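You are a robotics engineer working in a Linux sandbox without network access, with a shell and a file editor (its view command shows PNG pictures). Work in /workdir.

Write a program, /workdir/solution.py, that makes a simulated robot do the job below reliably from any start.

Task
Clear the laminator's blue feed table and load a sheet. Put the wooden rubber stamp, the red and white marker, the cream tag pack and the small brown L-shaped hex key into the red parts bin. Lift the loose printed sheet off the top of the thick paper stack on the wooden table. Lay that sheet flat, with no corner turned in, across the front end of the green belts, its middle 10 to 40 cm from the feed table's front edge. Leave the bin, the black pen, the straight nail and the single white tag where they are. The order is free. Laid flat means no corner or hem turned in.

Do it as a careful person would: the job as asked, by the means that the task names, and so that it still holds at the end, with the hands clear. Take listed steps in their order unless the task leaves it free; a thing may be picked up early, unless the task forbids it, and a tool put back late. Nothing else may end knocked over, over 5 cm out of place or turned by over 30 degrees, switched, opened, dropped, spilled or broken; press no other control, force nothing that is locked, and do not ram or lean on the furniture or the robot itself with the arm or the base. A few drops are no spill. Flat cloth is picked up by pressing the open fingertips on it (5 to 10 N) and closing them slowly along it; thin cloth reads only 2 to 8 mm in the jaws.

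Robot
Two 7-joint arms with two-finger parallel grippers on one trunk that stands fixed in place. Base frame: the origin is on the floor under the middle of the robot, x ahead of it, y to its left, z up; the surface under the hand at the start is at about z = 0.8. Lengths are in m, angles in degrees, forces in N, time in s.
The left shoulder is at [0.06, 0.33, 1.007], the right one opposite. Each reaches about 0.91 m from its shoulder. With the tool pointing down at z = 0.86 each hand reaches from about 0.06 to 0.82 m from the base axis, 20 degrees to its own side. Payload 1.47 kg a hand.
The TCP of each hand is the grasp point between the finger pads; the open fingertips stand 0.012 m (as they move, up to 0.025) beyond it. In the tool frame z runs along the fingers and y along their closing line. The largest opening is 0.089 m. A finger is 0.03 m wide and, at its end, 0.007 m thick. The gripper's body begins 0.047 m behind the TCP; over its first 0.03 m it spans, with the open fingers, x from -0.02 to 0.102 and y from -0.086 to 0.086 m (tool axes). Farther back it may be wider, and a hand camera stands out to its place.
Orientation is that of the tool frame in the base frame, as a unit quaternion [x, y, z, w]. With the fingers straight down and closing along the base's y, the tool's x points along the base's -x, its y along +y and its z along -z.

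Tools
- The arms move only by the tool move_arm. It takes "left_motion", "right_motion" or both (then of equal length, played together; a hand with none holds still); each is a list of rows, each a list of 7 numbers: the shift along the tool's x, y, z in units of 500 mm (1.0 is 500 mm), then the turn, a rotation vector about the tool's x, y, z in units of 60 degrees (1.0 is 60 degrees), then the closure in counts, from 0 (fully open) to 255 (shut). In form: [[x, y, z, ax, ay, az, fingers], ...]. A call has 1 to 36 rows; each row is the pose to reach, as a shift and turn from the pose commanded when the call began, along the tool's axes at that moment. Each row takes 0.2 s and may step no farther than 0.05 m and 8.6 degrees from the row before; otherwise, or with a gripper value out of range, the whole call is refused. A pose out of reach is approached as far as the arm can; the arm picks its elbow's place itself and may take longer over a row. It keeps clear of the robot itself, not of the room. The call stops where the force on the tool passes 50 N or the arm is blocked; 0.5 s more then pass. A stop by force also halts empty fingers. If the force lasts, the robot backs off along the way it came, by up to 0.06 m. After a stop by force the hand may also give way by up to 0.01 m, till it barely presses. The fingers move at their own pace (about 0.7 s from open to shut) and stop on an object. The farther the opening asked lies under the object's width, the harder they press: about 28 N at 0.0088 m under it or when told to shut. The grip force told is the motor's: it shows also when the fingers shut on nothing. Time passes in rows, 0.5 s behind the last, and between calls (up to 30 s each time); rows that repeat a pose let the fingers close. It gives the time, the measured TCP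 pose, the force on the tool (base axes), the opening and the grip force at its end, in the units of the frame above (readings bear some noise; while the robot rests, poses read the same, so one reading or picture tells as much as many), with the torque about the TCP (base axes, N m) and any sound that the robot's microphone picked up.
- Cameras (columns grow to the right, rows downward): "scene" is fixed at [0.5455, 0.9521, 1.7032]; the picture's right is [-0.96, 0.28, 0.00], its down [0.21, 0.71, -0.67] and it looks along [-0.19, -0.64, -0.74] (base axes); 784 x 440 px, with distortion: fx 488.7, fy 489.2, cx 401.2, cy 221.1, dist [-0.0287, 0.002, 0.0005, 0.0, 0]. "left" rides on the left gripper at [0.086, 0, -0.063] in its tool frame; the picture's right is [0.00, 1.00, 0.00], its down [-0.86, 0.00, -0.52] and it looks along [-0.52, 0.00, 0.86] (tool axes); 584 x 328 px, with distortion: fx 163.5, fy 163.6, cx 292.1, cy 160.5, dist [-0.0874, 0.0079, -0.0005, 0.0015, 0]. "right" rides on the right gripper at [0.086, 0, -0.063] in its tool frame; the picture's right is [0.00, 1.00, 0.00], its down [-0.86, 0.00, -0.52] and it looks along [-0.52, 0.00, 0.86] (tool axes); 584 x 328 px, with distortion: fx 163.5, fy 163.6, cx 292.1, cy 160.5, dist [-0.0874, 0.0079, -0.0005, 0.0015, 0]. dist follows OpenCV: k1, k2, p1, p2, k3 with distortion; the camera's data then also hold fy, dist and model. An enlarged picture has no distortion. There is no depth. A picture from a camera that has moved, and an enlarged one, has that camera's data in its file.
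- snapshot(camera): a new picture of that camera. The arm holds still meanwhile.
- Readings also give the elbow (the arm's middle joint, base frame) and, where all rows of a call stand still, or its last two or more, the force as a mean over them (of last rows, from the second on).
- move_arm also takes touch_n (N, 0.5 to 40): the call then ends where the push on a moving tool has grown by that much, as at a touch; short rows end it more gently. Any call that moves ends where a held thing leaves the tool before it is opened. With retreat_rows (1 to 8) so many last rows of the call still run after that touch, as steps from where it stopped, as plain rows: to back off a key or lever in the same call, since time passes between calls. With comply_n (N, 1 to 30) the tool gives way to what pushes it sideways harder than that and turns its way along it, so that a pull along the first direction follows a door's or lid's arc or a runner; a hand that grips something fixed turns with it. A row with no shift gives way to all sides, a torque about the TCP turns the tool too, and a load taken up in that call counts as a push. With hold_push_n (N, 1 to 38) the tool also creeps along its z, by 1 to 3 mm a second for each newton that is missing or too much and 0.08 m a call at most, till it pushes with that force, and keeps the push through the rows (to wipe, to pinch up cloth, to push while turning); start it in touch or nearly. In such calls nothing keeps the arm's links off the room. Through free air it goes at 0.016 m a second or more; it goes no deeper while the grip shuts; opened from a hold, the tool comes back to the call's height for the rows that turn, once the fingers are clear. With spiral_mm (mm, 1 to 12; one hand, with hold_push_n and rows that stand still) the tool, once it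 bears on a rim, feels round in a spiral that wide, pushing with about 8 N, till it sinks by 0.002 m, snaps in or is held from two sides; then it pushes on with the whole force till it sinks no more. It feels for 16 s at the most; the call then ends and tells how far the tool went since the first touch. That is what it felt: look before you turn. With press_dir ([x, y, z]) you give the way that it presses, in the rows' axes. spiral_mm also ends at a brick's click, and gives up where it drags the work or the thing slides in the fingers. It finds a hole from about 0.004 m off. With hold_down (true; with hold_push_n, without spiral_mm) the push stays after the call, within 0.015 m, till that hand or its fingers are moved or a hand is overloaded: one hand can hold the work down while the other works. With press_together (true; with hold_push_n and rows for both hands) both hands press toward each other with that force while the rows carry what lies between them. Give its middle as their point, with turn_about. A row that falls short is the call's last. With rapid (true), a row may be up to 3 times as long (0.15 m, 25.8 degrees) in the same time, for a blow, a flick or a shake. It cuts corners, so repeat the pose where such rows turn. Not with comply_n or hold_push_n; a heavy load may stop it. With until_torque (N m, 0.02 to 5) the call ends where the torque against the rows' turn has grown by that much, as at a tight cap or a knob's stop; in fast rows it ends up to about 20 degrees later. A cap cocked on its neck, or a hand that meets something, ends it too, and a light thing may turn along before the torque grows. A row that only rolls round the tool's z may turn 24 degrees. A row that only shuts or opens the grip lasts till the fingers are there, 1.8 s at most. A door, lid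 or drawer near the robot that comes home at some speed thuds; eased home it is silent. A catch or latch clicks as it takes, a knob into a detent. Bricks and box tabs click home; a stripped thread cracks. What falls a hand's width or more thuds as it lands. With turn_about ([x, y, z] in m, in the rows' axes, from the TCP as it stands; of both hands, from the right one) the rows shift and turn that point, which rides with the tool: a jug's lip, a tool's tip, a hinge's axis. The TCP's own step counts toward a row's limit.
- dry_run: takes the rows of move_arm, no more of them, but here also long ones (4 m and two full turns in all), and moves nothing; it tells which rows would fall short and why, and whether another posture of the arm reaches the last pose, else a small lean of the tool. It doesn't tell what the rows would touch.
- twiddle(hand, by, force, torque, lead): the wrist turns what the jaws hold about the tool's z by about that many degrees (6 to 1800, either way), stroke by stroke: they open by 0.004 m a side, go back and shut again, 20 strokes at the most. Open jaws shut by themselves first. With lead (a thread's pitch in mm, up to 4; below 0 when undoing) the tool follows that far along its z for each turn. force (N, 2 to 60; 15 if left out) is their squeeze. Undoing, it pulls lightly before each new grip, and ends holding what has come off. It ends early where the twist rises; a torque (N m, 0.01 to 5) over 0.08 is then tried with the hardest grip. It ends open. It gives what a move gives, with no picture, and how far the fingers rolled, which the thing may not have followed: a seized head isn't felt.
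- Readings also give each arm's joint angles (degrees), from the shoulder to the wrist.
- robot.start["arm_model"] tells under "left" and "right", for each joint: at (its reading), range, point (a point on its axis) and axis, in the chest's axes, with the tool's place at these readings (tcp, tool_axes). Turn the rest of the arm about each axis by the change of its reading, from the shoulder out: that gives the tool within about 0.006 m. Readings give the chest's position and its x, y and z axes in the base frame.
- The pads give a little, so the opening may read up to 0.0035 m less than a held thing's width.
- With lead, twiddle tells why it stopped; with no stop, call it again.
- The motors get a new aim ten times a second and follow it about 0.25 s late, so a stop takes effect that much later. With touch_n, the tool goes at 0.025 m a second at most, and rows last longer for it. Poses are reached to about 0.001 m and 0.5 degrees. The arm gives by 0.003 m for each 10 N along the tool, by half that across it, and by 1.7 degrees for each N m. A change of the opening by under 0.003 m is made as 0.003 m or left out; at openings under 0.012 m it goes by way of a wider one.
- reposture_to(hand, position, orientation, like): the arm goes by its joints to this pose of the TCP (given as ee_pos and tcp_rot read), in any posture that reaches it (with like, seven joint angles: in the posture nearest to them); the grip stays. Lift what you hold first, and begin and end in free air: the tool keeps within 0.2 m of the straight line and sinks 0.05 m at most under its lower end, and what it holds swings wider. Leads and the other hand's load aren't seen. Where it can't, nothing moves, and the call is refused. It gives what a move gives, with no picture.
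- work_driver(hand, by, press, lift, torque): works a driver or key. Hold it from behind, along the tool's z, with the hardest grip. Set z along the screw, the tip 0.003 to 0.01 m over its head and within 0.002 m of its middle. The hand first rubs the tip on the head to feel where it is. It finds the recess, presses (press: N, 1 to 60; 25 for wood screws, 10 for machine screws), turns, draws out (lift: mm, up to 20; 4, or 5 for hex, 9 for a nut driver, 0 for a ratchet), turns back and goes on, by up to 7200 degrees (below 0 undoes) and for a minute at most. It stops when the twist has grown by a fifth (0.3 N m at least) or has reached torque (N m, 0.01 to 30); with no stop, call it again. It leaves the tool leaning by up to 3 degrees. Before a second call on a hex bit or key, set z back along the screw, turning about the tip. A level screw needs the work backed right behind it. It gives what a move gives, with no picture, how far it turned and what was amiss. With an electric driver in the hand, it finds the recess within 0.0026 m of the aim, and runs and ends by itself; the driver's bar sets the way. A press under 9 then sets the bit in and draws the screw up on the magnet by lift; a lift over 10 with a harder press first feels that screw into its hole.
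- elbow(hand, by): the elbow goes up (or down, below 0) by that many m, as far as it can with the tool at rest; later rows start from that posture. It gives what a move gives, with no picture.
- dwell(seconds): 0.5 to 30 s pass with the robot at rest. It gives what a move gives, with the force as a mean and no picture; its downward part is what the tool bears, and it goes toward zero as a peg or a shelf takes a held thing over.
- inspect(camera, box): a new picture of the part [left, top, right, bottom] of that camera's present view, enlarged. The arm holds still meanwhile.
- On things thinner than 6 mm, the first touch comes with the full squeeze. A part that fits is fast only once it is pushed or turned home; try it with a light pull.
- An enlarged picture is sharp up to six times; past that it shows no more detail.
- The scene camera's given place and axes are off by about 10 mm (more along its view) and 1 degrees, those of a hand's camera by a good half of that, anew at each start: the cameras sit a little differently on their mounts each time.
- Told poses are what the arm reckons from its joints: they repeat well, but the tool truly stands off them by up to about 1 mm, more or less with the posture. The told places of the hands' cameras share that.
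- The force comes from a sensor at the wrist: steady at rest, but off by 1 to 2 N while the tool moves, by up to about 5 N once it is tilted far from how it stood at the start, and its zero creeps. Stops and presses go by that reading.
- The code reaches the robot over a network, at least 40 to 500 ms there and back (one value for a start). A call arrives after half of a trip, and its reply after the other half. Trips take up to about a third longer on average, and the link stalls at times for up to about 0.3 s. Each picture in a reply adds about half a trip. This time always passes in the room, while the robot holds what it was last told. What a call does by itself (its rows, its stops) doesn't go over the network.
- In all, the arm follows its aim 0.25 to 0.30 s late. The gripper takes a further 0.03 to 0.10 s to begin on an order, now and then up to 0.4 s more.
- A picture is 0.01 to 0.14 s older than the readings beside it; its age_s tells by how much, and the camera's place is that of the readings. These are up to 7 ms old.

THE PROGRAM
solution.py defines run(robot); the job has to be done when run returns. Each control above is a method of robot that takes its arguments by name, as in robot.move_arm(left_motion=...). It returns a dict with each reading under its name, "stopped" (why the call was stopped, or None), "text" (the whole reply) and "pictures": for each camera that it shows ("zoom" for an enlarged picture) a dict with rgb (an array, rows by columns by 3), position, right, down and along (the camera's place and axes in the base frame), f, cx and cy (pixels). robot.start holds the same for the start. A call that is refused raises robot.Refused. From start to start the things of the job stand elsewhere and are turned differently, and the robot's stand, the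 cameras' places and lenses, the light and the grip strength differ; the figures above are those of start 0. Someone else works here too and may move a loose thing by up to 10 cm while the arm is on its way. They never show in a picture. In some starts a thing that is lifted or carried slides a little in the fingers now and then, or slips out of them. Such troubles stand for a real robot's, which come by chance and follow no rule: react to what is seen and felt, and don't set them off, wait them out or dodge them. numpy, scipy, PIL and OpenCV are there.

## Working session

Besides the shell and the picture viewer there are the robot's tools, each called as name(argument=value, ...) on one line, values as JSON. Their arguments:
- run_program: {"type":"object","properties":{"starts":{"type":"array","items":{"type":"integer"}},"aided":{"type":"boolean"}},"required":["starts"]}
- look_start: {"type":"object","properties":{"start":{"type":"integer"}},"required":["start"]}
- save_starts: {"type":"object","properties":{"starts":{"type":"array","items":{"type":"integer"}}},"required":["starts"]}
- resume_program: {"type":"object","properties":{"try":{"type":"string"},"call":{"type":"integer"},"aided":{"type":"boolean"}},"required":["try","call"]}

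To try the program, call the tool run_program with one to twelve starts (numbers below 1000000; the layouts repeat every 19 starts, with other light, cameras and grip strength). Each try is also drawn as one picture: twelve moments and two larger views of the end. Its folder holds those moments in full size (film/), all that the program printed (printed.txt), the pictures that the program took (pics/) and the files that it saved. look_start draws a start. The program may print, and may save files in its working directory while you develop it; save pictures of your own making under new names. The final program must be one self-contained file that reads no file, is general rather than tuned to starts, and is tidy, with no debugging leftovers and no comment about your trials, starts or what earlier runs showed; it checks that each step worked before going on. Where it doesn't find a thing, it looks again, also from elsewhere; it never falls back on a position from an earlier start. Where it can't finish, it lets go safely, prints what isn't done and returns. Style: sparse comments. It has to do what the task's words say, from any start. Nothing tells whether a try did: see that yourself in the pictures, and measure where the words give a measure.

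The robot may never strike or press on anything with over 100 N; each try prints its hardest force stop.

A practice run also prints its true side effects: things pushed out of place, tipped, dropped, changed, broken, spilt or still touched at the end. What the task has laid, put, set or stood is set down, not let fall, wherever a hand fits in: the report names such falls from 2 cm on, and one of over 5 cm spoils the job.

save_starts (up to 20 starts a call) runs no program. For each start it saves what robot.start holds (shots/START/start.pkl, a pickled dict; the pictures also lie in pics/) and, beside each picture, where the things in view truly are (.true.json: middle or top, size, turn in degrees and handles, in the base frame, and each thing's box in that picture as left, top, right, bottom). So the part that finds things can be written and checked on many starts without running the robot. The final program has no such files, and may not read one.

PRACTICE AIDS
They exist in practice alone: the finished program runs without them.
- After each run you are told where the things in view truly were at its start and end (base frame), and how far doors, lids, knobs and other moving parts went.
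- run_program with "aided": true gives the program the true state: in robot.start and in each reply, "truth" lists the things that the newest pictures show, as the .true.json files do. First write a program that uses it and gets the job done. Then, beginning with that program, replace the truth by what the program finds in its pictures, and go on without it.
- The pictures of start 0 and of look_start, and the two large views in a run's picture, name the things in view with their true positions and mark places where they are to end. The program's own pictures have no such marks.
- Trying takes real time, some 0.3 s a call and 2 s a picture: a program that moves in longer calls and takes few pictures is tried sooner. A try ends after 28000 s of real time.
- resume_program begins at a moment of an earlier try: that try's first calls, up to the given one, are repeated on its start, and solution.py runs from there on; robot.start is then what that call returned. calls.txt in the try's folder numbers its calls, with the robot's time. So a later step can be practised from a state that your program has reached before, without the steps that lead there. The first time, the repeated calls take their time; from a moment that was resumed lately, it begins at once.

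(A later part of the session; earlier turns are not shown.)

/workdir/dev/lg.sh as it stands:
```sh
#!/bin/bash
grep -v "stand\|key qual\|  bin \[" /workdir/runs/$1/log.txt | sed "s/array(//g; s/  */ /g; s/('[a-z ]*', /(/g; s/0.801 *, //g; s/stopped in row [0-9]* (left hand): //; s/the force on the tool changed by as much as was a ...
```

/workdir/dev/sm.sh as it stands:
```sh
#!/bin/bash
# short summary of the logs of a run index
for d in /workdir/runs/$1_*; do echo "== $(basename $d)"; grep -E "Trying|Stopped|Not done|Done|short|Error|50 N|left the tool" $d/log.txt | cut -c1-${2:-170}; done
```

```bash
cd /workdir && cat src/g_clear.py src/h_load.py src/z_run.py
```

```text
# ---------------------------------------------------------------- clearing the table

class Clearing:
    """Moves the four loose things into the bin with the left hand."""

    def __init__(self, place):
        self.place, self.arm = place, place.left
        self.lying = {}             # shape and pose of what is on the table
        self.stored = {}            # the same for what is in the bin, in the bin's frame
        self.set_down = set()       # what the hand itself has let go in the bin
        self.failed = []            # shape and pose of each pick that failed

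    def on_table(self, points, wide=False):
        x, y = points[..., 0] - self.place.front, points[..., 1] - self.place.middle
        bin_x, bin_y = np.moveaxis(abs(points[..., :2] - self.place.bin[:2]), -1, 0)
        return (x > 0.02) & (y > -0.37) & (y < (0.37 if wide else 0.245)) & ((bin_x > 0.075) | (bin_y > 0.118))

    def on_plate(self, points):
        x, y = points[..., 0] - self.place.front, points[..., 1] - self.place.middle
        return self.on_table(points) & (x > 0.096) & (y < 0.238) & (y > -0.35)

    def in_bin(self, points):
        inside = abs((points[..., :2] - self.place.bin[:2]) @ turn("Z", self.place.bin[3])[:2, :2])
        return (inside[..., 0] < 0.066) & (inside[..., 1] < 0.106)

    def bin_contents(self, besides=None):
        return [(shape, pose + self.place.bin) for name, (shape, pose) in self.stored.items() if name != besides]

    def neighbours(self, name):
        return [(shape.bulk, pose) for other, (shape, pose) in self.lying.items() if other != name and shape is not KEY]

    def obstacles(self, name):
        return self.neighbours(name) + [(BIN.bulk, self.place.bin), fixtures(self.place.front, self.place.middle)]

    def doubt(self, shape, pose):
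        """Grows with every second pick that failed for this way of lying at this place."""
        return sum(other is shape and np.linalg.norm(at[:2] - pose[:2]) < 0.012 for other, at in self.failed) // 2

    def recognise(self, views, name, area, wide=False, known=None):
        """A thing's way of lying and its pose within an area (x0, y0, x1, y1), or None."""
        if name == "hex key":
            others = [box for other, (shape, pose) in self.lying.items() if other != name for box in shape.boxes(pose)]
            least = 0.75 if name in self.set_down else 0.3
            pose = find_key(views, area, others + BIN.boxes(self.place.bin), self.on_plate, TABLE, least)
            return None if pose is None else (KEY, pose)
        for view in views:
            view.votes["red"][view.cover(BIN.boxes(self.place.bin), 0.005)] = 0

        def allowed(pose):
            return self.on_table(pose, wide) and area[0] < pose[0] < area[2] and area[1] < pose[1] < area[3]

        shapes = [known] if known else THINGS[name]
        found = [(shape, *match) for shape in shapes if (match := find_shape(views, shape, allowed))]
        return min(found, key=lambda item: (self.doubt(*item[:2]), -item[2]))[:2] if found else None

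    def survey(self):
        """Finds what lies on the table, and looks from more places for what should be there."""
        place, views = self.place, []
        area = [*place.at(0.02, -0.37, 0)[:2], *place.at(0.8, 0.37, 0)[:2]]
        for looks in (LOOKS[::-1] if self.arm.R[1, 0] > 0 else LOOKS, MORE_LOOKS):
            for spot, yaw, pitch, patches in looks:
                place.stand(spot, yaw, pitch)
                views += [place.look(place.patch(*patch)) for patch in patches]
            self.lying = {}
            for name in reversed(THINGS):
                found = self.recognise(views, name, area, looks is MORE_LOOKS)
                if found:
                    self.lying[name] = found
            print("survey", {name: (shape.name, pose) for name, (shape, pose) in self.lying.items()})  #dbg
            if all(name in self.lying or name in self.stored for name in THINGS):
                break
        for name in set(self.lying) - self.set_down:
            self.stored.pop(name, None)

    def check_bin(self, name):
        """Looks into the bin and notes where the thing has come to rest, if it shows there."""
        place, view = self.place, self.place.measure_bin()
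        shape, noted = self.stored.get(name, (THINGS[name][0], np.array([0, 0, BIN_FLOOR - TABLE, 0])))
        noted = noted + place.bin
        others = [box for other, pose in self.bin_contents(name) if other is not KEY for box in other.boxes(pose)]
        if shape is KEY:
            pose = find_key([view], np.r_[place.bin[:2] - 0.13, place.bin[:2] + 0.13], others, self.in_bin, BIN_FLOOR)
        elif shape is MARKER:
            barrel = view.cover(place.contents(), 0.02) & ~view.cover(others, 0.0) & (view.votes["white"] > 0)
            pose = patch_pose(view, barrel, BIN_FLOOR, 0.009)
            if pose is not None:
                pose[3] = noted[3] + wrap(pose[3] - noted[3], 180)
                pose[:3] = placed(np.array([0.02, 0, 0]), pose)
        else:
            shown = view.cover(place.contents(), 0.08) & (view.votes[next(iter(shape.parts))] > 0)
            pose = patch_pose(view, shown, noted[2], shape.anchor[2])
        print("   in bin", name, pose, noted)  #dbg
        if pose is not None and self.in_bin(pose):
            self.stored[name] = shape, pose - place.bin

    def plan(self, name, seed, grip=None, blocked=()):
        (shape, pose), around = self.lying[name], self.obstacles(name)
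        if grip or shape is KEY:
            options = [grip or key_grip(pose, around)]
        else:
            options = [Grip(shape.grip[0], shape.grip[0] + spare) for spare in (0.018, 0.011)]
        for grip in options:
            plan = plan_transfer(shape, pose, around, self.place.bin, self.bin_contents(name) + list(blocked), grip, seed)
            if plan.room > 0.004:
                break
        return plan

    def choose(self, tries):
        """The first thing that no other one hems in; those that failed often come last."""
        plans = {}
        for name in sorted((name for name in THINGS if name in self.lying and tries[name] < 9), key=lambda name: tries[name] // 3):
            plans[name] = plan = self.plan(name, tries[name])
            if plan.room > -0.004 and plan.grip.room(self.lying[name][1], self.neighbours(name)) > 0.004:
                return name, plan
        return max(plans.items(), key=lambda item: item[1].room, default=(None, None))

    def check_hold(self, name, plan, complaint="slipped out"):
        least = 0.001 if plan.shape is KEY else plan.grip.width - 0.006
        if not least < self.arm.read("opening") < plan.grip.width + 0.006:
            raise Trouble(f"the {name} {complaint}")

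    def held(self, plan):
        axes = self.arm.R @ plan.grip.axes.T
        return [(box - plan.grip.point) @ axes.T + self.arm.p for box in plan.shape.boxes(np.zeros(4))]

    def aim(self, name, plan):
        """Brings the hand over a thing, measures it from close by, and returns the pose to grip it in."""
        arm, (shape, pose) = self.arm, self.lying[name]
        if plan.room < -0.006:
            raise Trouble(f"there is no room for the hand round the {name}")
        p, R = plan.grip.on(pose)
        self.place.rise(arm)
        arm.width = plan.grip.gape
        if not arm.follow([([*p[:2], max(p[2] + 0.1, 0.985)], R), (p + 0.07 * UP, R)]):
            raise Trouble(f"cannot get over the {name}")
        view = self.place.look(np.vstack(shape.boxes(pose))[:, None] + block((-0.02, 0.02), (-0.02, 0.02), (0,)))
        found = self.recognise([view], name, np.r_[pose[:2] - 0.075, pose[:2] + 0.075], True, shape)
        print("close", name, found and (found[1] - pose) * [1000, 1000, 1000, 1])  #dbg
        if not found or np.linalg.norm(found[1][:2] - pose[:2]) > 0.016:
            raise Trouble(f"the {name} is no longer where it lay")
        self.set_down.discard(name)
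        self.stored.pop(name, None)
        twist = 0 if shape.round else wrap(found[1][3] - pose[3], 180 if name == "tag pack" else 360)
        if abs(twist) > 12:
            raise Trouble(f"the {name} has been turned")
        return plan.grip.on(np.r_[found[1][:3], pose[3] + twist])

    def pick(self, name, plan):
        arm, thin = self.arm, plan.shape is KEY
        p, R = self.aim(name, plan)
        arm.move(p + 0.05 * UP, R, touch_n=6)
        if not arm.reply["stopped"] and arm.move(p + 0.004 * UP, touch_n=6):
            arm.move(p - (0.014 if thin else 0) * UP, step=0.001, touch_n=3)
        print("   down", arm.p - p, arm.read("wrist_force"))  #dbg
        if arm.p[2] > p[2] + 0.004:
            raise Trouble(f"the fingers met something beside the {name}")
        if thin:
            # The pads only reach so thin a thing while the fingertips bear on the table.
            arm.play([(arm.p, arm.R)] * 4, hold_push_n=7)
            for width in (*np.arange(plan.grip.gape - 0.01, 0.035, -0.01), 0.0):
                arm.grip(width, hold_push_n=7)
        else:
            if arm.reply["stopped"]:
                arm.move([*p[:2], arm.p[2] + 0.001], R)
            arm.grip(0.0)
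        print("   gripped", arm.p - p, arm.read("opening"), arm.read("wrist_force"))  #dbg
        self.check_hold(name, plan, "was missed")
        arm.move(p + 0.02 * UP, R, step=0.01)
        self.check_hold(name, plan)
        arm.move(p + (BIN_RIM + 0.02 - TABLE) * UP, step=0.03)
        print("   lifted", arm.read("opening"), arm.read("joint angles"), arm.read("elbow"))  #dbg
        self.check_hold(name, plan)

    def rake(self, name):
        """Pushes a hemmed-in thing into the open with the shut fingers; False if no stroke gives it more room."""
        arm, (shape, pose) = self.arm, self.lying[name]
        stroke = plan_stroke(shape, pose, self.obstacles(name), self.on_plate)
        if stroke is None:
            return False
        start, end, R = stroke
        self.place.rise(arm)
        arm.width = 0.0
        if arm.follow([([*start[:2], 0.985], R), (start + 0.09 * UP, R)]) and arm.move(start + 0.005 * UP, touch_n=5):
            arm.move(start - 0.008 * UP, step=0.001, touch_n=3)
        print("   rake", name, arm.p - start, start, end - start, R[:, 0], R[:, 2], arm.read("joint angles"))  #dbg
        if arm.p[2] < start[2] + 0.004:
            if shape is KEY:
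                arm.move([*end[:2], arm.p[2]], R, step=0.005, hold_push_n=6, press_dir=(-R[2]).tolist())
            else:
                arm.move(arm.p + 0.003 * UP, R)
                arm.move([*end[:2], arm.p[2]], R, touch_n=8)
            print("   raked", arm.p - end, arm.read("wrist_force"))  #dbg
            arm.move(arm.p + 0.008 * (start - end) / np.linalg.norm(start - end) + 0.003 * UP, step=0.01)
        self.place.rise(arm)
        arm.width = OPEN
        return True

    def bin_is_there(self, plan):
        view = self.place.look(None, self.held(plan))
        view.votes["red"][view.cover(self.place.contents(), 0.02)] = 0
        print("   over bin", likeness([view], BIN, self.place.bin), self.arm.read("joint angles"), self.arm.read("elbow"))  #dbg
        return likeness([view], BIN, self.place.bin) > 0.1

    def put(self, name, plan):
        arm, shape, blocked = self.arm, plan.shape, []
        for attempt in range(4):
            p, R = plan.release
            top = p + plan.lift * UP
            there = arm.follow([([*arm.p[:2], max(arm.p[2], top[2] + 0.005)], arm.R), (top + 0.005 * UP, R)], step=0.03)
            self.check_hold(name, plan)
            if there and self.bin_is_there(plan):
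                if arm.move(p + 0.012 * UP, touch_n=5):
                    arm.move(p - plan.drop * UP, step=0.002, touch_n=3)
                print("   put", arm.p - p, arm.read("opening"), arm.read("wrist_force"))  #dbg
                self.check_hold(name, plan)
                if arm.p[2] < p[2] + 0.022:
                    arm.grip(max(arm.read("opening"), shape.grip[0]) + AJAR)
                    self.stored[name] = shape, plan.rest + [0, 0, max(arm.p[2] - p[2] + plan.drop, 0), 0] - self.place.bin
                    self.set_down.add(name)
                    arm.move(arm.p + 0.03 * UP, step=0.008)
                    arm.move(top + 0.02 * UP, R)
                    return
                blocked.append((shape, plan.rest))
            self.place.measure_bin(lambda: self.held(plan))
            self.check_hold(name, plan)
            plan = self.plan(name, attempt + 1, plan.grip, blocked)
        p, R = plan.grip.on(self.lying[name][1])
        arm.follow([([*p[:2], 1.0], R), (p + 0.06 * UP, R)])
        raise Trouble(f"there is no way down into the bin for the {name}")

    def run(self):
        """Returns what is left undone."""
        tries, strokes = dict.fromkeys(THINGS, 0), dict.fromkeys(THINGS, 0)
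        while True:
            self.survey()
            name, plan = self.choose(tries)
            if name is None:
                return [f"the {name} is not in the bin" for name in THINGS if name not in self.stored]
            hemmed_in = plan.room < 0.002 * tries[name] - 0.004
            if hemmed_in and strokes[name] < 2 + tries[name] and name not in self.set_down and self.rake(name):
                strokes[name] += 1
                continue
            tries[name] += 1
            try:
                self.pick(name, plan)
                self.put(name, plan)
            except Trouble as trouble:
                print(f"Trying again: {trouble}.")
                self.failed.append(self.lying[name])
                self.place.let_go()
            self.check_bin(name)
# ---------------------------------------------------------------- loading the sheet

STACK_LOOKS = [((0.25, 0.3, 1.3), 0, 20), ((0.2, 0.4, 1.32), 0, 30), ((0.22, 0.42, 1.3), 50, 30)]
BELT_LOOKS = [((0.2, 0.0, 1.18), 0, 30), ((0.27, -0.06, 1.15), -90, 20)]
LAST_DIP = 62


def dipped(dip, yaw=0.0):
    """Tool axes for holding the sheet: the fingers point toward +y and dip below the level."""
    return turn("ZX", yaw, 90 - dip) @ facing(0)


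class Loading:
    """Takes the sheet by the end that overhangs the stack and lays it on the belts with the left hand."""

    def __init__(self, place):
        self.place, self.arm = place, place.left

    def goal(self):
        """The sheet's place: well onto the belts, short of the bin, and where the hand still reaches its end."""
        place = self.place
        pose = np.r_[place.at(0.245, -0.008, TABLE), 90.0]
        pose[0] = max(min(pose[0], BIN.boxes(place.bin)[0][:, 0].min() - WIDTH / 2 - 0.025), place.front + 0.13)
        while pose[0] > place.front + 0.17 and reach_left(*self.arc(pose)[-1]) < 0.008:
            pose[0] -= 0.005
        return pose

    def arc(self, goal):
        """Poses that tip the hanging sheet over its far edge till it lies; it stays nearly taut, so it cannot curl under."""
        poses = []
        for angle in (85, 75, 60, 45, 30, 15, 5):
            chord = (LENGTH - 0.002 - 0.014 * (1 - angle / 90)) * turn("X", -angle) @ [0, -1, 0]
            poses.append((goal[:3] + [0, LENGTH / 2, 0] + chord, dipped(np.clip(angle + 40, LAST_DIP, 80))))
        return poses

    def find_edge(self):
        for look in STACK_LOOKS:
            self.place.stand(*look)
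            edge = sheet_edge(self.place.look(), self.place.front, self.place.middle)
            print("edge", edge)  #dbg
            if edge is not None:
                return edge
        raise Trouble("the sheet is not in sight on the stack")

    def check_hold(self, complaint="slipped out"):
        if not 0.0006 < self.arm.read("opening") < 0.005:
            raise Trouble(f"the sheet {complaint}")

    def pinch(self, edge):
        arm, place, R = self.arm, self.place, dipped(0, edge[3] - 90)
        arm.width = 0.045
        arm.move(place.at(0.22, 0.1, 1.15), facing(0))
        arm.reposture(place.at(0.22, 0.15, 1.15), R, like=[20, 0, 0, 110, -70, 115, 40])
        if not arm.move(edge[:3] - 0.07 * R[:, 2], R):
            raise Trouble("cannot get to the sheet's edge")
        if not arm.move(edge[:3], touch_n=3):
            arm.move(arm.p - 0.006 * R[:, 2], R)
        arm.grip(0.0)
        print("   pinched", arm.p - edge[:3], arm.read("opening"), arm.read("wrist_force"))  #dbg
        self.check_hold("was missed")

    def lay(self, goal):
        arm, x = self.arm, goal[0] - self.place.front
        arm.move(arm.p + 0.04 * UP, step=0.012)
        self.check_hold()
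        lift = [(self.place.at(x, y, z), dipped(dip)) for y, z, dip in ((0.32, 1.3, 0), (0.27, 1.45, 0), (0.17, 1.43, 0))]
        hang = [(self.place.at(x, y, z), dipped(dip)) for y, z, dip in ((0.15, 1.33, 25), (0.17, 1.275, 65))]
        for poses, step in ((lift, 0.025), (hang, 0.02), (self.arc(goal), 0.018)):
            arm.follow(poses, step)
            print("   sheet", arm.p - poses[-1][0], arm.read("opening"), arm.read("joint angles"))  #dbg
            self.check_hold()
        if arm.p[2] > TABLE + 0.06:
            raise Trouble("the hand does not get down with the sheet")
        arm.grip(0.03)
        arm.move(arm.p + [0, -0.025, 0.01], dipped(80), step=0.006)
        arm.move([*arm.p[:2], 1.0], facing(0))

    def back_off(self):
        """Takes the hand away from the stack, or sets the sheet's edge down if it still holds it."""
        arm = self.arm
        if arm.R[2, 2] > -0.3 and arm.p[2] < 1.1:
            arm.grip(0.045)
            arm.move(arm.p - 0.08 * arm.R[:, 2])
            arm.move(self.place.at(0.22, 0.15, 1.15))
        else:
            self.place.let_go()
        arm.move(self.place.at(0.22, 0.1, 1.15), facing(0))

    def find_laid(self):
        """Pose of the sheet if it lies spread out on the feed table, or None."""
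        place, views = self.place, []
        for look in BELT_LOOKS:
            place.stand(*look)
            views.append(place.look(place.patch((0.0, 0.5), (-0.37, 0.33))))
            found = find_shape(views, SHEET, lambda pose: pose[0] > place.front and abs(pose[1] - place.middle) < 0.3)
            print("laid", found, found and likeness(views, SHEET, found[0]))  #dbg
            if found:
                return np.r_[found[0][:3], 90 + wrap(found[0][3] - 90, 180)]
        return None

    def lies_well(self, pose):
        corners = SHEET.boxes(pose)[0]
        return (0.12 < pose[0] - self.place.front < 0.36 and abs(pose[3] - 90) < 10 and abs(pose[1] - self.place.middle) < 0.06
                and corners[:, 1].max() < self.place.middle + 0.255)

    def slide(self, pose, goal):
        """Shifts the lying sheet with the open fingertips."""
        arm, twist = self.arm, goal[3] - pose[3]
        p, R = pose[:3] + fingertip(OPEN) * UP, facing(-twist / 2)
        arm.move(p + 0.12 * UP, R)
        arm.move(p - 0.006 * UP, touch_n=4)
        if arm.p[2] < p[2] + 0.01:
            arm.move([*goal[:2], arm.p[2]], turn("Z", twist) @ R, step=0.006, hold_push_n=6)
        self.place.rise(arm)

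    def run(self):
        """Returns what is left undone."""
        pose = None
        for _ in range(6):
            if pose is not None:
                self.slide(pose, self.goal())
            else:
                edge = self.find_edge()
                try:
                    self.pinch(edge)
                    self.lay(self.goal())
                except Trouble as trouble:
                    print(f"Trying again: {trouble}.")
                    self.back_off()
            pose = self.find_laid()
            if pose is not None and self.lies_well(pose):
                return []
        return ["the sheet does not lie flat across the belts"]


def run(robot):
    import sys; sys.stdout = open("log.txt", "w", 1); np.set_printoptions(precision=4, suppress=True, linewidth=200)  #dbg
    place = Workplace(robot)
    undone = ["the table is not cleared", "the sheet is not laid"]
    try:
        place.find_table()
        undone[:1] = Clearing(place).run()
        undone[-1:] = Loading(place).run()
    except (Trouble, robot.Refused) as trouble:
        print(f"Stopped: {trouble}.")
        place.let_go()
    place.rise(place.left, 1.1)
    print("Not done: " + "; ".join(undone) + "." if undone else "Done.")
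```

run_program(starts=[114,115,116,118,119,121,126,127,128,131,117,120])

```text
start 114: the program ran to its end; ended at 357 s after 167 calls; force stops 0; side effects: none; picture: runs/020_start114/film.png
truly, at the start (base frame, m): rubber stamp middle [0.51, -0.108, 0.84], turned -102.0 degrees; parts bin middle [0.73, 0.11, 0.864], turned 0.0 degrees; hex key middle [0.545, 0.225, 0.803], turned 74.0 degrees; outsize tag pack middle [0.335, -0.037, 0.819], turned -83.0 degrees; marker pen middle [0.44, -0.02, 0.809], turned 0.0 degrees; printed sheet middle [0.395, 0.711, 1.048], its own corners [[0.2, 0.905, 1.048], [0.291, 0.457, 1.048], [0.59, 0.518, 1.048], [0.499, 0.966, 1.048]], 100% lying open; feed belts top [0.44, 0.115, 0.802], turned -90.0 degrees
truly, at the end (base frame, m): rubber stamp middle [0.713, 0.052, 0.844], turned -53.0 degrees; parts bin middle [0.73, 0.11, 0.864], turned 0.0 degrees; hex key middle [0.766, 0.133, 0.807], turned -39.0 degrees; outsize tag pack middle [0.733, 0.106, 0.823], turned 131.0 degrees; marker pen middle [0.788, 0.151, 0.815], turned -89.0 degrees; printed sheet middle [0.442, 0.112, 0.802], its own corners [[0.293, 0.343, 0.802], [0.285, -0.114, 0.802], [0.59, -0.119, 0.802], [0.598, 0.338, 0.802]], 100% lying open; feed belts top [0.44, 0.115, 0.802], turned -90.0 degrees; front belt roller middle [0.254, 0.116, 0.774], turned to 0.0 degrees (shut 0.0, open 360.0)
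truly, parts that move: front belt roller turns from 0 (shut) to 360 (open) degrees: 0 at the start, 0 to 0 on the way, 0 at the end; side guide slides from 0 (shut) to 30 (open) mm: 0 at the start, 0 to 0 on the way, 0 at the end; guide clamp screw turns from 0 (shut) to 180 (open) degrees: 0 at the start, 0 to 0 on the way, 0 at the end; conveyor belts slides from 0 (shut) to 500000 (open) mm: 0 at the start, 0 to 0 on the way, 0 at the end; knee stop slides from 0 (shut) to 8 (open) mm: 0 at the start, 0 to 0 on the way, 0 at the end

start 115: the program ran to its end; ended at 317 s after 130 calls; force stops 0; side effects: none; picture: runs/020_start115/film.png
truly, at the start (base frame, m): rubber stamp middle [0.5, 0.326, 0.84], turned -81.0 degrees; parts bin middle [0.73, 0.21, 0.864], turned 0.0 degrees; hex key middle [0.587, 0.32, 0.803], turned -29.0 degrees; outsize tag pack middle [0.322, 0.209, 0.819], turned -11.0 degrees; marker pen middle [0.468, 0.05, 0.809], turned 161.0 degrees; printed sheet middle [0.395, 0.811, 1.048], its own corners [[0.2, 1.005, 1.048], [0.291, 0.557, 1.048], [0.59, 0.618, 1.048], [0.499, 1.066, 1.048]], 100% lying open; feed belts top [0.44, 0.215, 0.802], turned -90.0 degrees; printed sheet bundle middle [0.395, 0.841, 1.032], turned -79.0 degrees; printed sheet bundle middle [0.395, 0.841, 1.009], turned -78.0 degrees; printed sheet bundle middle [0.396, 0.841, 0.987], turned -79.0 degrees; printed sheet bundle middle [0.395, 0.841, 0.964], turned -79.0 degrees; printed sheet bundle middle [0.395, 0.841, 0.941], turned -79.0 degrees
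truly, at the end (base frame, m): rubber stamp middle [0.762, 0.249, 0.846], turned -65.0 degrees; parts bin middle [0.73, 0.21, 0.864], turned 0.0 degrees; hex key middle [0.733, 0.251, 0.807], turned 155.0 degrees; outsize tag pack middle [0.724, 0.152, 0.833], turned 2.0 degrees; marker pen middle [0.731, 0.218, 0.815], turned 118.0 degrees; printed sheet middle [0.438, 0.213, 0.802], its own corners [[0.286, 0.442, 0.802], [0.285, -0.015, 0.802], [0.59, -0.016, 0.802], [0.591, 0.441, 0.802]], 100% lying open; feed belts top [0.44, 0.215, 0.802], turned -90.0 degrees; front belt roller middle [0.254, 0.216, 0.774], turned to 0.0 degrees (shut 0.0, open 360.0)
truly, parts that move: front belt roller turns from 0 (shut) to 360 (open) degrees: 0 at the start, 0 to 0 on the way, 0 at the end; side guide slides from 0 (shut) to 30 (open) mm: 0 at the start, 0 to 0 on the way, 0 at the end; guide clamp screw turns from 0 (shut) to 180 (open) degrees: 0 at the start, 0 to 0 on the way, 0 at the end; conveyor belts slides from 0 (shut) to 500000 (open) mm: 0 at the start, 0 to 0 on the way, 0 at the end

start 116: the program ran to its end; ended at 371 s after 152 calls; force stops 0; side effects: none; picture: runs/020_start116/film.png
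truly, at the start (base frame, m): rubber stamp middle [0.509, 0.171, 0.84], turned -124.0 degrees; parts bin middle [0.73, 0.11, 0.864], turned 0.0 degrees; hex key middle [0.501, 0.02, 0.803], turned 103.0 degrees; outsize tag pack middle [0.326, 0.111, 0.819], turned 101.0 degrees; marker pen middle [0.403, -0.043, 0.809], turned -14.0 degrees; printed sheet middle [0.395, 0.711, 1.048], its own corners [[0.2, 0.905, 1.048], [0.291, 0.457, 1.048], [0.59, 0.518, 1.048], [0.499, 0.966, 1.048]], 100% lying open; feed belts top [0.44, 0.115, 0.802], turned -90.0 degrees; front belt roller middle [0.254, 0.116, 0.774], turned to 0.0 degrees (shut 0.0, open 360.0)
truly, at the end (base frame, m): rubber stamp middle [0.715, 0.044, 0.844], turned -6.0 degrees; parts bin middle [0.73, 0.11, 0.864], turned 0.0 degrees; outsize tag pack middle [0.724, 0.098, 0.837], turned -179.0 degrees; marker pen middle [0.733, 0.119, 0.813], turned -60.0 degrees; printed sheet middle [0.427, 0.115, 0.802], its own corners [[0.265, 0.336, 0.802], [0.284, -0.12, 0.802], [0.589, -0.107, 0.802], [0.57, 0.349, 0.802]], 100% lying open; feed belts top [0.44, 0.115, 0.802], turned -90.0 degrees; front belt roller middle [0.254, 0.116, 0.774], turned to 0.0 degrees (shut 0.0, open 360.0)
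truly, parts that move: front belt roller turns from 0 (shut) to 360 (open) degrees: 0 at the start, 0 to 0 on the way, 0 at the end; side guide slides from 0 (shut) to 30 (open) mm: 0 at the start, 0 to 0 on the way, 0 at the end; guide clamp screw turns from 0 (shut) to 180 (open) degrees: 0 at the start, 0 to 0 on the way, 0 at the end; knee stop slides from 0 (shut) to 8 (open) mm: 0 at the start, 0 to 0 on the way, 0 at the end; conveyor belts slides from 0 (shut) to 500000 (open) mm: 0 at the start, 0 to 0 on the way, 0 at the end

start 118: the program ran to its end; ended at 295 s after 130 calls; force stops 0; side effects: none; picture: runs/020_start118/film.png
truly, at the start (base frame, m): rubber stamp middle [0.563, 0.269, 0.84], turned -76.0 degrees; parts bin middle [0.73, 0.16, 0.864], turned 0.0 degrees; hex key middle [0.417, 0.071, 0.803], turned -66.0 degrees; outsize tag pack middle [0.524, 0.213, 0.819], turned -26.0 degrees; marker pen middle [0.396, -0.002, 0.809], turned -171.0 degrees; printed sheet middle [0.395, 0.761, 1.048], its own corners [[0.2, 0.955, 1.048], [0.291, 0.507, 1.048], [0.59, 0.568, 1.048], [0.499, 1.016, 1.048]], 100% lying open; feed belts top [0.44, 0.165, 0.802], turned -90.0 degrees; guide clamp screw middle [0.5, 0.538, 0.859], turned to 0.0 degrees (shut 0.0, open 180.0); printed sheet bundle middle [0.394, 0.791, 1.032], turned -79.0 degrees; front belt roller middle [0.254, 0.166, 0.774], turned to 0.0 degrees (shut 0.0, open 360.0); printed sheet bundle middle [0.395, 0.791, 1.009], turned -78.0 degrees
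truly, at the end (base frame, m): rubber stamp middle [0.713, 0.096, 0.844], turned -10.0 degrees; parts bin middle [0.73, 0.16, 0.864], turned 0.0 degrees; hex key middle [0.748, 0.181, 0.807], turned -29.0 degrees; outsize tag pack middle [0.724, 0.156, 0.837], turned -1.0 degrees; marker pen middle [0.736, 0.172, 0.815], turned 119.0 degrees; printed sheet middle [0.433, 0.164, 0.802], its own corners [[0.276, 0.39, 0.802], [0.286, -0.067, 0.802], [0.59, -0.061, 0.802], [0.581, 0.396, 0.802]], 100% lying open; feed belts top [0.44, 0.165, 0.802], turned -90.0 degrees; front belt roller middle [0.254, 0.166, 0.774], turned to 0.0 degrees (shut 0.0, open 360.0)
truly, parts that move: guide clamp screw turns from 0 (shut) to 180 (open) degrees: 0 at the start, 0 to 0 on the way, 0 at the end; front belt roller turns from 0 (shut) to 360 (open) degrees: 0 at the start, 0 to 0 on the way, 0 at the end; side guide slides from 0 (shut) to 30 (open) mm: 0 at the start, 0 to 0 on the way, 0 at the end; knee stop slides from 0 (shut) to 8 (open) mm: 0 at the start, 0 to 0 on the way, 0 at the end; conveyor belts slides from 0 (shut) to 500000 (open) mm: 0 at the start, 0 to 0 on the way, 0 at the end

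start 119: the program ran to its end; ended at 371 s after 159 calls; force stops 0; side effects: none; picture: runs/020_start119/film.png
truly, at the start (base frame, m): rubber stamp middle [0.502, 0.271, 0.84], turned -150.0 degrees; parts bin middle [0.73, 0.16, 0.864], turned 0.0 degrees; outsize tag pack middle [0.367, 0.372, 0.819], turned 165.0 degrees; marker pen middle [0.381, 0.019, 0.809], turned -6.0 degrees; printed sheet middle [0.395, 0.761, 1.048], its own corners [[0.2, 0.955, 1.048], [0.291, 0.507, 1.048], [0.59, 0.568, 1.048], [0.499, 1.016, 1.048]], 100% lying open; feed belts top [0.44, 0.165, 0.802], turned -90.0 degrees; printed sheet bundle middle [0.394, 0.791, 1.032], turned -79.0 degrees; printed sheet bundle middle [0.395, 0.791, 1.009], turned -78.0 degrees; guide clamp screw middle [0.5, 0.538, 0.859], turned to 0.0 degrees (shut 0.0, open 180.0); printed sheet bundle middle [0.396, 0.791, 0.987], turned -79.0 degrees; printed sheet bundle middle [0.395, 0.791, 0.964], turned -79.0 degrees; front belt roller middle [0.254, 0.166, 0.774], turned to 0.0 degrees (shut 0.0, open 360.0); printed sheet bundle middle [0.395, 0.791, 0.941], turned -79.0 degrees; blank tag middle [0.487, 0.461, 0.8], its own corners [[0.434, 0.471, 0.8], [0.443, 0.43, 0.8], [0.539, 0.451, 0.8], [0.53, 0.492, 0.8]], 100% lying open; side guide middle [0.576, 0.447, 0.823], slid to 0.0 (shut 0.0, open 0.03); pen cap middle [0.551, 0.443, 0.805], turned -89.0 degrees
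truly, at the end (base frame, m): rubber stamp middle [0.756, 0.103, 0.844], turned -111.0 degrees; parts bin middle [0.73, 0.16, 0.864], turned 0.0 degrees; outsize tag pack middle [0.728, 0.193, 0.834], turned 132.0 degrees; marker pen middle [0.749, 0.162, 0.816], turned -117.0 degrees; printed sheet middle [0.439, 0.121, 0.802], its own corners [[0.288, 0.351, 0.801], [0.284, -0.106, 0.802], [0.589, -0.109, 0.802], [0.593, 0.348, 0.801]], 100% lying open; feed belts top [0.44, 0.165, 0.802], turned -90.0 degrees; front belt roller middle [0.254, 0.166, 0.774], turned to 0.0 degrees (shut 0.0, open 360.0)
truly, parts that move: guide clamp screw turns from 0 (shut) to 180 (open) degrees: 0 at the start, 0 to 0 on the way, 0 at the end; front belt roller turns from 0 (shut) to 360 (open) degrees: 0 at the start, 0 to 0 on the way, 0 at the end; side guide slides from 0 (shut) to 30 (open) mm: 0 at the start, 0 to 0 on the way, 0 at the end; conveyor belts slides from 0 (shut) to 500000 (open) mm: 0 at the start, 0 to 0 on the way, 0 at the end

start 121: the program ran to its end; ended at 279 s after 131 calls; force stops 0; side effects: none; picture: runs/020_start121/film.png
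truly, at the start (base frame, m): rubber stamp middle [0.545, 0.161, 0.84], turned 123.0 degrees; parts bin middle [0.73, 0.11, 0.864], turned 0.0 degrees; hex key middle [0.362, 0.023, 0.803], turned 131.0 degrees; outsize tag pack middle [0.433, 0.321, 0.819], turned 9.0 degrees; marker pen middle [0.447, 0.18, 0.809], turned 3.0 degrees; printed sheet middle [0.395, 0.711, 1.048], its own corners [[0.2, 0.905, 1.048], [0.291, 0.457, 1.048], [0.59, 0.518, 1.048], [0.499, 0.966, 1.048]], 100% lying open; feed belts top [0.44, 0.115, 0.802], turned -90.0 degrees; guide clamp screw middle [0.5, 0.488, 0.859], turned to 0.0 degrees (shut 0.0, open 180.0); printed sheet bundle middle [0.394, 0.741, 1.032], turned -79.0 degrees; front belt roller middle [0.254, 0.116, 0.774], turned to 0.0 degrees (shut 0.0, open 360.0); printed sheet bundle middle [0.395, 0.741, 1.009], turned -78.0 degrees; blank tag middle [0.487, 0.411, 0.8], its own corners [[0.434, 0.421, 0.8], [0.443, 0.38, 0.8], [0.539, 0.401, 0.8], [0.53, 0.442, 0.8]], 100% lying open; printed sheet bundle middle [0.396, 0.741, 0.987], turned -79.0 degrees; printed sheet bundle middle [0.395, 0.741, 0.964], turned -79.0 degrees; side guide middle [0.576, 0.397, 0.823], slid to 0.0 (shut 0.0, open 0.03); pen cap middle [0.551, 0.393, 0.805], turned -89.0 degrees
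truly, at the end (base frame, m): rubber stamp middle [0.718, 0.06, 0.844], turned 118.0 degrees; parts bin middle [0.73, 0.11, 0.864], turned 0.0 degrees; hex key middle [0.746, 0.151, 0.807], turned 99.0 degrees; outsize tag pack middle [0.744, 0.133, 0.835], turned 10.0 degrees; marker pen middle [0.723, 0.11, 0.814], turned -60.0 degrees; printed sheet middle [0.43, 0.114, 0.802], its own corners [[0.273, 0.34, 0.802], [0.282, -0.117, 0.802], [0.587, -0.111, 0.802], [0.578, 0.346, 0.802]], 100% lying open; feed belts top [0.44, 0.115, 0.802], turned -90.0 degrees; front belt roller middle [0.254, 0.116, 0.774], turned to 0.0 degrees (shut 0.0, open 360.0)
truly, parts that move: guide clamp screw turns from 0 (shut) to 180 (open) degrees: 0 at the start, 0 to 0 on the way, 0 at the end; front belt roller turns from 0 (shut) to 360 (open) degrees: 0 at the start, 0 to 0 on the way, 0 at the end; side guide slides from 0 (shut) to 30 (open) mm: 0 at the start, 0 to 0 on the way, 0 at the end; conveyor belts slides from 0 (shut) to 500000 (open) mm: 0 at the start, 0 to 0 on the way, 0 at the end

start 126: the program ran to its end; ended at 291 s after 133 calls; force stops 0; side effects: none; picture: runs/020_start126/film.png
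truly, at the start (base frame, m): rubber stamp middle [0.608, 0.113, 0.84], turned 77.0 degrees; parts bin middle [0.73, 0.11, 0.864], turned 0.0 degrees; hex key middle [0.385, -0.059, 0.803], turned -31.0 degrees; outsize tag pack middle [0.428, 0.187, 0.819], turned -124.0 degrees; marker pen middle [0.531, -0.029, 0.809], turned 7.0 degrees; printed sheet middle [0.395, 0.711, 1.048], its own corners [[0.2, 0.905, 1.048], [0.291, 0.457, 1.048], [0.59, 0.518, 1.048], [0.499, 0.966, 1.048]], 100% lying open; feed belts top [0.44, 0.115, 0.802], turned -90.0 degrees
truly, at the end (base frame, m): rubber stamp middle [0.748, 0.037, 0.844], turned 7.0 degrees; parts bin middle [0.73, 0.11, 0.864], turned 0.0 degrees; outsize tag pack middle [0.724, 0.094, 0.834], turned -180.0 degrees; marker pen middle [0.752, 0.129, 0.816], turned 119.0 degrees; printed sheet middle [0.432, 0.112, 0.802], its own corners [[0.278, 0.34, 0.802], [0.281, -0.117, 0.802], [0.586, -0.115, 0.802], [0.583, 0.342, 0.802]], 100% lying open; feed belts top [0.44, 0.115, 0.802], turned -90.0 degrees; front belt roller middle [0.254, 0.116, 0.774], turned to 0.0 degrees (shut 0.0, open 360.0)
truly, parts that move: front belt roller turns from 0 (shut) to 360 (open) degrees: 0 at the start, 0 to 0 on the way, 0 at the end; side guide slides from 0 (shut) to 30 (open) mm: 0 at the start, 0 to 0 on the way, 0 at the end; guide clamp screw turns from 0 (shut) to 180 (open) degrees: 0 at the start, 0 to 0 on the way, 0 at the end; knee stop slides from 0 (shut) to 8 (open) mm: 0 at the start, 0 to 0 on the way, 0 at the end; conveyor belts slides from 0 (shut) to 500000 (open) mm: 0 at the start, 0 to 0 on the way, 0 at the end

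start 127: the program ran to its end; ended at 291 s after 129 calls; force stops 0; side effects: none; picture: runs/020_start127/film.png
truly, at the start (base frame, m): rubber stamp middle [0.522, 0.218, 0.84], turned 151.0 degrees; parts bin middle [0.78, 0.06, 0.864], turned 0.0 degrees; hex key middle [0.363, 0.067, 0.803], turned -172.0 degrees; outsize tag pack middle [0.493, 0.126, 0.819], turned -165.0 degrees; marker pen middle [0.555, -0.089, 0.809], turned -27.0 degrees; printed sheet middle [0.445, 0.661, 1.048], its own corners [[0.25, 0.855, 1.048], [0.341, 0.407, 1.048], [0.64, 0.468, 1.048], [0.549, 0.916, 1.048]], 100% lying open; feed belts top [0.49, 0.065, 0.802], turned -90.0 degrees; printed sheet bundle middle [0.444, 0.691, 1.032], turned -79.0 degrees; guide clamp screw middle [0.55, 0.438, 0.859], turned to 0.0 degrees (shut 0.0, open 180.0); front belt roller middle [0.304, 0.066, 0.774], turned to 0.0 degrees (shut 0.0, open 360.0); printed sheet bundle middle [0.445, 0.691, 1.009], turned -78.0 degrees
truly, at the end (base frame, m): rubber stamp middle [0.768, 0.011, 0.844], turned 104.0 degrees; parts bin middle [0.78, 0.06, 0.864], turned 0.0 degrees; outsize tag pack middle [0.778, 0.086, 0.832], turned 136.0 degrees; marker pen middle [0.826, 0.047, 0.814], turned -77.0 degrees; printed sheet middle [0.422, 0.065, 0.802], its own corners [[0.271, 0.295, 0.802], [0.268, -0.162, 0.802], [0.573, -0.164, 0.802], [0.576, 0.293, 0.802]], 100% lying open; feed belts top [0.49, 0.065, 0.802], turned -90.0 degrees; front belt roller middle [0.304, 0.066, 0.774], turned to 0.0 degrees (shut 0.0, open 360.0)
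truly, parts that move: guide clamp screw turns from 0 (shut) to 180 (open) degrees: 0 at the start, 0 to 0 on the way, 0 at the end; front belt roller turns from 0 (shut) to 360 (open) degrees: 0 at the start, 0 to 0 on the way, 0 at the end; side guide slides from 0 (shut) to 30 (open) mm: 0 at the start, 0 to 0 on the way, 0 at the end; knee stop slides from 0 (shut) to 8 (open) mm: 0 at the start, 0 to 0 on the way, 0 at the end; conveyor belts slides from 0 (shut) to 500000 (open) mm: 0 at the start, 0 to 0 on the way, 0 at the end

start 128: the program ran to its end; ended at 317 s after 133 calls; force stops 0; side effects: none; picture: runs/020_start128/film.png
truly, at the start (base frame, m): rubber stamp middle [0.492, 0.156, 0.84], turned 6.0 degrees; parts bin middle [0.73, 0.16, 0.864], turned 0.0 degrees; hex key middle [0.444, 0.373, 0.803], turned -96.0 degrees; outsize tag pack middle [0.394, 0.22, 0.819], turned 22.0 degrees; marker pen middle [0.548, 0.03, 0.809], turned 1.0 degrees; printed sheet middle [0.395, 0.761, 1.048], its own corners [[0.2, 0.955, 1.048], [0.291, 0.507, 1.048], [0.59, 0.568, 1.048], [0.499, 1.016, 1.048]], 100% lying open; feed belts top [0.44, 0.165, 0.802], turned -90.0 degrees; front belt roller middle [0.254, 0.166, 0.774], turned to 0.0 degrees (shut 0.0, open 360.0); guide clamp screw middle [0.5, 0.538, 0.859], turned to 0.0 degrees (shut 0.0, open 180.0); blank tag middle [0.487, 0.461, 0.8], its own corners [[0.434, 0.471, 0.8], [0.443, 0.43, 0.8], [0.539, 0.451, 0.8], [0.53, 0.492, 0.8]], 100% lying open
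truly, at the end (base frame, m): rubber stamp middle [0.75, 0.213, 0.844], turned 134.0 degrees; parts bin middle [0.73, 0.16, 0.864], turned 0.0 degrees; outsize tag pack middle [0.721, 0.108, 0.834], turned 0.0 degrees; marker pen middle [0.738, 0.159, 0.818], turned -57.0 degrees; printed sheet middle [0.439, 0.163, 0.802], its own corners [[0.291, 0.394, 0.802], [0.283, -0.063, 0.802], [0.588, -0.068, 0.802], [0.596, 0.389, 0.802]], 100% lying open; feed belts top [0.44, 0.165, 0.802], turned -90.0 degrees; front belt roller middle [0.254, 0.166, 0.774], turned to 0.0 degrees (shut 0.0, open 360.0)
truly, parts that move: front belt roller turns from 0 (shut) to 360 (open) degrees: 0 at the start, 0 to 0 on the way, 0 at the end; guide clamp screw turns from 0 (shut) to 180 (open) degrees: 0 at the start, 0 to 0 on the way, 0 at the end; side guide slides from 0 (shut) to 30 (open) mm: 0 at the start, 0 to 0 on the way, 0 at the end; conveyor belts slides from 0 (shut) to 500000 (open) mm: 0 at the start, 0 to 0 on the way, 0 at the end; knee stop slides from 0 (shut) to 8 (open) mm: 0 at the start, 0 to 0 on the way, 0 at the end

start 131: the program ran to its end; ended at 329 s after 131 calls; force stops 0; side effects: none; picture: runs/020_start131/film.png
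truly, at the start (base frame, m): rubber stamp middle [0.425, 0.182, 0.84], turned -6.0 degrees; parts bin middle [0.73, 0.11, 0.864], turned 0.0 degrees; hex key middle [0.432, 0.016, 0.803], turned 179.0 degrees; outsize tag pack middle [0.47, 0.277, 0.819], turned 170.0 degrees; marker pen middle [0.354, -0.059, 0.809], turned 4.0 degrees; printed sheet middle [0.395, 0.711, 1.048], its own corners [[0.2, 0.905, 1.048], [0.291, 0.457, 1.048], [0.59, 0.518, 1.048], [0.499, 0.966, 1.048]], 100% lying open; feed belts top [0.44, 0.115, 0.802], turned -90.0 degrees; guide clamp screw middle [0.5, 0.488, 0.859], turned to 0.0 degrees (shut 0.0, open 180.0)
truly, at the end (base frame, m): rubber stamp middle [0.733, 0.099, 0.845], turned 119.0 degrees; parts bin middle [0.73, 0.11, 0.864], turned 0.0 degrees; outsize tag pack middle [0.723, 0.066, 0.823], turned 129.0 degrees; marker pen middle [0.762, 0.136, 0.817], turned 115.0 degrees; printed sheet middle [0.436, 0.115, 0.802], its own corners [[0.284, 0.344, 0.802], [0.283, -0.113, 0.802], [0.588, -0.114, 0.802], [0.589, 0.343, 0.802]], 100% lying open; feed belts top [0.44, 0.115, 0.802], turned -90.0 degrees; front belt roller middle [0.254, 0.116, 0.774], turned to 0.0 degrees (shut 0.0, open 360.0)
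truly, parts that move: guide clamp screw turns from 0 (shut) to 180 (open) degrees: 0 at the start, 0 to 0 on the way, 0 at the end; front belt roller turns from 0 (shut) to 360 (open) degrees: 0 at the start, 0 to 0 on the way, 0 at the end; side guide slides from 0 (shut) to 30 (open) mm: 0 at the start, 0 to 0 on the way, 0 at the end; conveyor belts slides from 0 (shut) to 500000 (open) mm: 0 at the start, 0 to 0 on the way, 0 at the end

start 117: the program ran to its end; ended at 308 s after 131 calls; force stops 0; side effects: none; picture: runs/020_start117/film.png
truly, at the start (base frame, m): rubber stamp middle [0.53, 0.07, 0.84], turned -90.0 degrees; parts bin middle [0.73, 0.11, 0.864], turned 0.0 degrees; hex key middle [0.432, 0.107, 0.803], turned -90.0 degrees; outsize tag pack middle [0.32, 0.17, 0.819], turned -90.0 degrees; marker pen middle [0.44, -0.02, 0.809], turned 0.0 degrees; printed sheet middle [0.395, 0.711, 1.048], its own corners [[0.2, 0.905, 1.048], [0.291, 0.457, 1.048], [0.59, 0.518, 1.048], [0.499, 0.966, 1.048]], 100% lying open; feed belts top [0.44, 0.115, 0.802], turned -90.0 degrees
truly, at the end (base frame, m): rubber stamp middle [0.718, 0.043, 0.844], turned 7.0 degrees; parts bin middle [0.73, 0.11, 0.864], turned 0.0 degrees; hex key middle [0.748, 0.148, 0.807], turned 98.0 degrees; outsize tag pack middle [0.728, 0.095, 0.837], turned 180.0 degrees; marker pen middle [0.738, 0.12, 0.818], turned -61.0 degrees; printed sheet middle [0.431, 0.114, 0.802], its own corners [[0.276, 0.341, 0.802], [0.282, -0.116, 0.802], [0.587, -0.112, 0.802], [0.581, 0.345, 0.802]], 100% lying open; feed belts top [0.44, 0.115, 0.802], turned -90.0 degrees; front belt roller middle [0.254, 0.116, 0.774], turned to 0.0 degrees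 (shut 0.0, open 360.0)
truly, parts that move: front belt roller turns from 0 (shut) to 360 (open) degrees: 0 at the start, 0 to 0 on the way, 0 at the end; side guide slides from 0 (shut) to 30 (open) mm: 0 at the start, 0 to 0 on the way, 0 at the end; guide clamp screw turns from 0 (shut) to 180 (open) degrees: 0 at the start, 0 to 0 on the way, 0 at the end; conveyor belts slides from 0 (shut) to 500000 (open) mm: 0 at the start, 0 to 0 on the way, 0 at the end

start 120: the program ran to its end; ended at 323 s after 129 calls; force stops 0; side effects: none; picture: runs/020_start120/film.png
truly, at the start (base frame, m): rubber stamp middle [0.53, 0.12, 0.84], turned -90.0 degrees; parts bin middle [0.73, 0.16, 0.864], turned 0.0 degrees; hex key middle [0.432, 0.157, 0.803], turned -90.0 degrees; outsize tag pack middle [0.32, 0.22, 0.819], turned -90.0 degrees; marker pen middle [0.44, 0.03, 0.809], turned 0.0 degrees; printed sheet middle [0.395, 0.761, 1.048], its own corners [[0.2, 0.955, 1.048], [0.291, 0.507, 1.048], [0.59, 0.568, 1.048], [0.499, 1.016, 1.048]], 100% lying open; feed belts top [0.44, 0.165, 0.802], turned -90.0 degrees; front belt roller middle [0.254, 0.166, 0.774], turned to 0.0 degrees (shut 0.0, open 360.0)
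truly, at the end (base frame, m): rubber stamp middle [0.707, 0.162, 0.854], turned -4.0 degrees; parts bin middle [0.73, 0.16, 0.864], turned 0.0 degrees; hex key middle [0.739, 0.198, 0.807], turned 146.0 degrees; outsize tag pack middle [0.728, 0.121, 0.834], turned -4.0 degrees; marker pen middle [0.741, 0.17, 0.817], turned -61.0 degrees; printed sheet middle [0.428, 0.166, 0.802], its own corners [[0.269, 0.39, 0.802], [0.283, -0.067, 0.802], [0.588, -0.058, 0.802], [0.574, 0.399, 0.802]], 100% lying open; feed belts top [0.44, 0.165, 0.802], turned -90.0 degrees; front belt roller middle [0.254, 0.166, 0.774], turned to 0.0 degrees (shut 0.0, open 360.0)
truly, parts that move: front belt roller turns from 0 (shut) to 360 (open) degrees: 0 at the start, 0 to 0 on the way, 0 at the end; side guide slides from 0 (shut) to 30 (open) mm: 0 at the start, 0 to 0 on the way, 0 at the end; guide clamp screw turns from 0 (shut) to 180 (open) degrees: 0 at the start, 0 to 0 on the way, 0 at the end; conveyor belts slides from 0 (shut) to 500000 (open) mm: 0.1 at the start, 0.1 to 0.1 on the way, 0.1 at the end
```

```bash
cd /workdir && cp solution.py dev/solution_020.py && dev/sm.sh 020; dev/lg.sh 020_start119 | tail -40
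```

```text
== 020_start114
   stop left stopped in row 6 (left hand): the held thing left the tool; the commanded pose is now the  [0.3368, -0.0533, 0.9851] [0.5, 0.1, 0.2] 0.0164
Trying again: the tag pack slipped out.
   stop left stopped in row 5 (left hand): the held thing left the tool; the commanded pose is now the  [0.3452, -0.0724, 0.979] [0.3, 0.4, 0.0] 0.0
Trying again: the tag pack slipped out.
Done.
== 020_start115
Done.
== 020_start116
Trying again: the hex key is no longer where it lay.
Trying again: the hex key is no longer where it lay.
Done.
== 020_start117
Done.
== 020_start118
Done.
== 020_start119
Trying again: the tag pack slipped out.
   stop left stopped in row 1 (left hand): the held thing left the tool; the commanded pose is now the  [0.5123, 0.322, 0.8615] [0.2, -0.4, -0.3] 0.0
Done.
== 020_start120
Done.
== 020_start121
Done.
== 020_start126
Done.
== 020_start127
Done.
== 020_start128
   stop left stopped in row 3 (left hand): the held thing left the tool; the commanded pose is now the  [0.4486, 0.3853, 0.8244] [-0.1, 0.1, 0.3] 0.0531
Done.
== 020_start131
Done.
plan stamp [ 88. 16. 0. 25. -57. -113. -0. 0. 2.] [47. 14. 12. 19. 15.] 88 0.049
close stamp [-3.275 1.1771 0. 3.6965]
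 down [0. 0. 0.] [0.2, 0.1, 0.0]
 gripped [0. 0. 0.] 0.0312 [0.4, 0.0, 0.5]
 lifted 0.0312 [17.8, -13.5, -15.8, 124.6, 12.2, 61.2, -67.4] [0.046, 0.349, 1.3042]
 over bin 0.8243243243243243 [23.0, 42.9, -11.4, 51.3, 11.3, 70.1, -12.1] [0.2821, 0.2471, 1.186]
 put [ 0. 0. -0.0016] 0.0312 [0.0, 0.1, -0.4]
 in bin stamp [ 0.7579 0.1021 0.805 81.9537] [ 0.7545 0.1021 0.805 -113.2894]
survey {'tag pack': ([ 0.3678, 0.372 , 164.2633]))}
plan tag pack [ 19. 8. -28. 2. 1. 0. 1. 0. 20.] [-13. 8. 16. 46. 6.] 0 0.057
plan tag pack [131. -1. -28. -6. 38. 140. 10. -3. 7.] [-10. 7. 11. 25. 6.] 180 0.05
 stop left touch [0.3068, 0.4186, 0.8245] [0.3, -0.4, 0.2] 0.0
 rake tag pack [-0.0006 -0.0013 -0.0017] [0.3074 0.4199 0.8262] [ 0.1167 -0.1167 0. ] [ 0.9659 -0.2588 -0. ] [ 0.0885 0.3304 -0.9397] [20.0, -37.5, -35.2, 172.6, -58.6, 46.8, 18.9]
 raked [0. 0. 0.0013] [0.1, -0.1, -0.2]
survey {'tag pack': ([ 0.4891, 0.3237, -180. ]))}
plan tag pack [141. 3. -23. -2. 28. 134. 9. -2. 9.] [ 7. 11. 16. 31. 5.] 180 0.057
close tag pack [-0.5396 -1.5697 0. 0. ]
 down [0. 0. 0.] [-0.1, -0.3, -0.1]
 gripped [0. 0. 0.] 0.038 [-0.1, -0.5, -0.4]
Trying again: the tag pack slipped out.
 stop left the held thing left the tool; the commanded pose is now the [0.5123, 0.322, 0.8615] [0.2, -0.4, -0.3] 0.0
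 in bin tag pack None [0.7294 0.1592 0.805 0.1038]
survey {'tag pack': ([ 0.4935, 0.3156, -180. ]))}
plan tag pack [182. 6. -19. -1. 32. 133. 6. -1. 13.] [11. 10. 16. 35. 5.] 180 0.057
close tag pack [-0.1784 -1.1661 -0. 0. ]
 down [0. 0. 0.] [0.2, -0.3, 0.0]
 gripped [0. 0. 0.] 0.038 [0.8, 2.1, -0.2]
 lifted 0.038 [-20.3, -9.9, 21.2, 125.8, 4.2, 56.6, -1.3] [0.065, 0.3119, 1.3039]
 over bin 0.9050847457627119 [-6.9, 41.0, 30.4, 61.7, -15.1, 70.5, -28.5] [0.2881, 0.3308, 1.1978]
 stop left touch [0.7377, 0.1806, 0.8631] [0.1, 0.1, 0.5] 0.038
 put [0.0007 0.0011 0.002 ] 0.038 [0.1, 0.1, 0.5]
 in bin tag pack [ 0.7248 0.1923 0.8197 136.3487] [ 0.7284 0.1907 0.8197 132.7886]
survey {}
edge [ 0.4428 0.537 1.0471 101.4451]
 pinched [0. 0. 0.] 0.0016 [-0.1, -0.4, -0.2]
 sheet [0. 0. 0.] 0.0016 [30.5, 2.4, 10.1, 80.5, -96.6, 130.2, -9.4]
 sheet [0. 0. 0.] 0.0016 [18.3, -4.8, 0.7, 73.0, -26.9, 117.4, 7.7]
 sheet [0. 0. 0.] 0.0016 [45.4, 41.9, 11.7, 78.5, -23.2, 85.4, 63.0]
laid ([ 0.4407, 0.1194, -90.4392]), 40193.0) 0.8473636497796893
Done.
```

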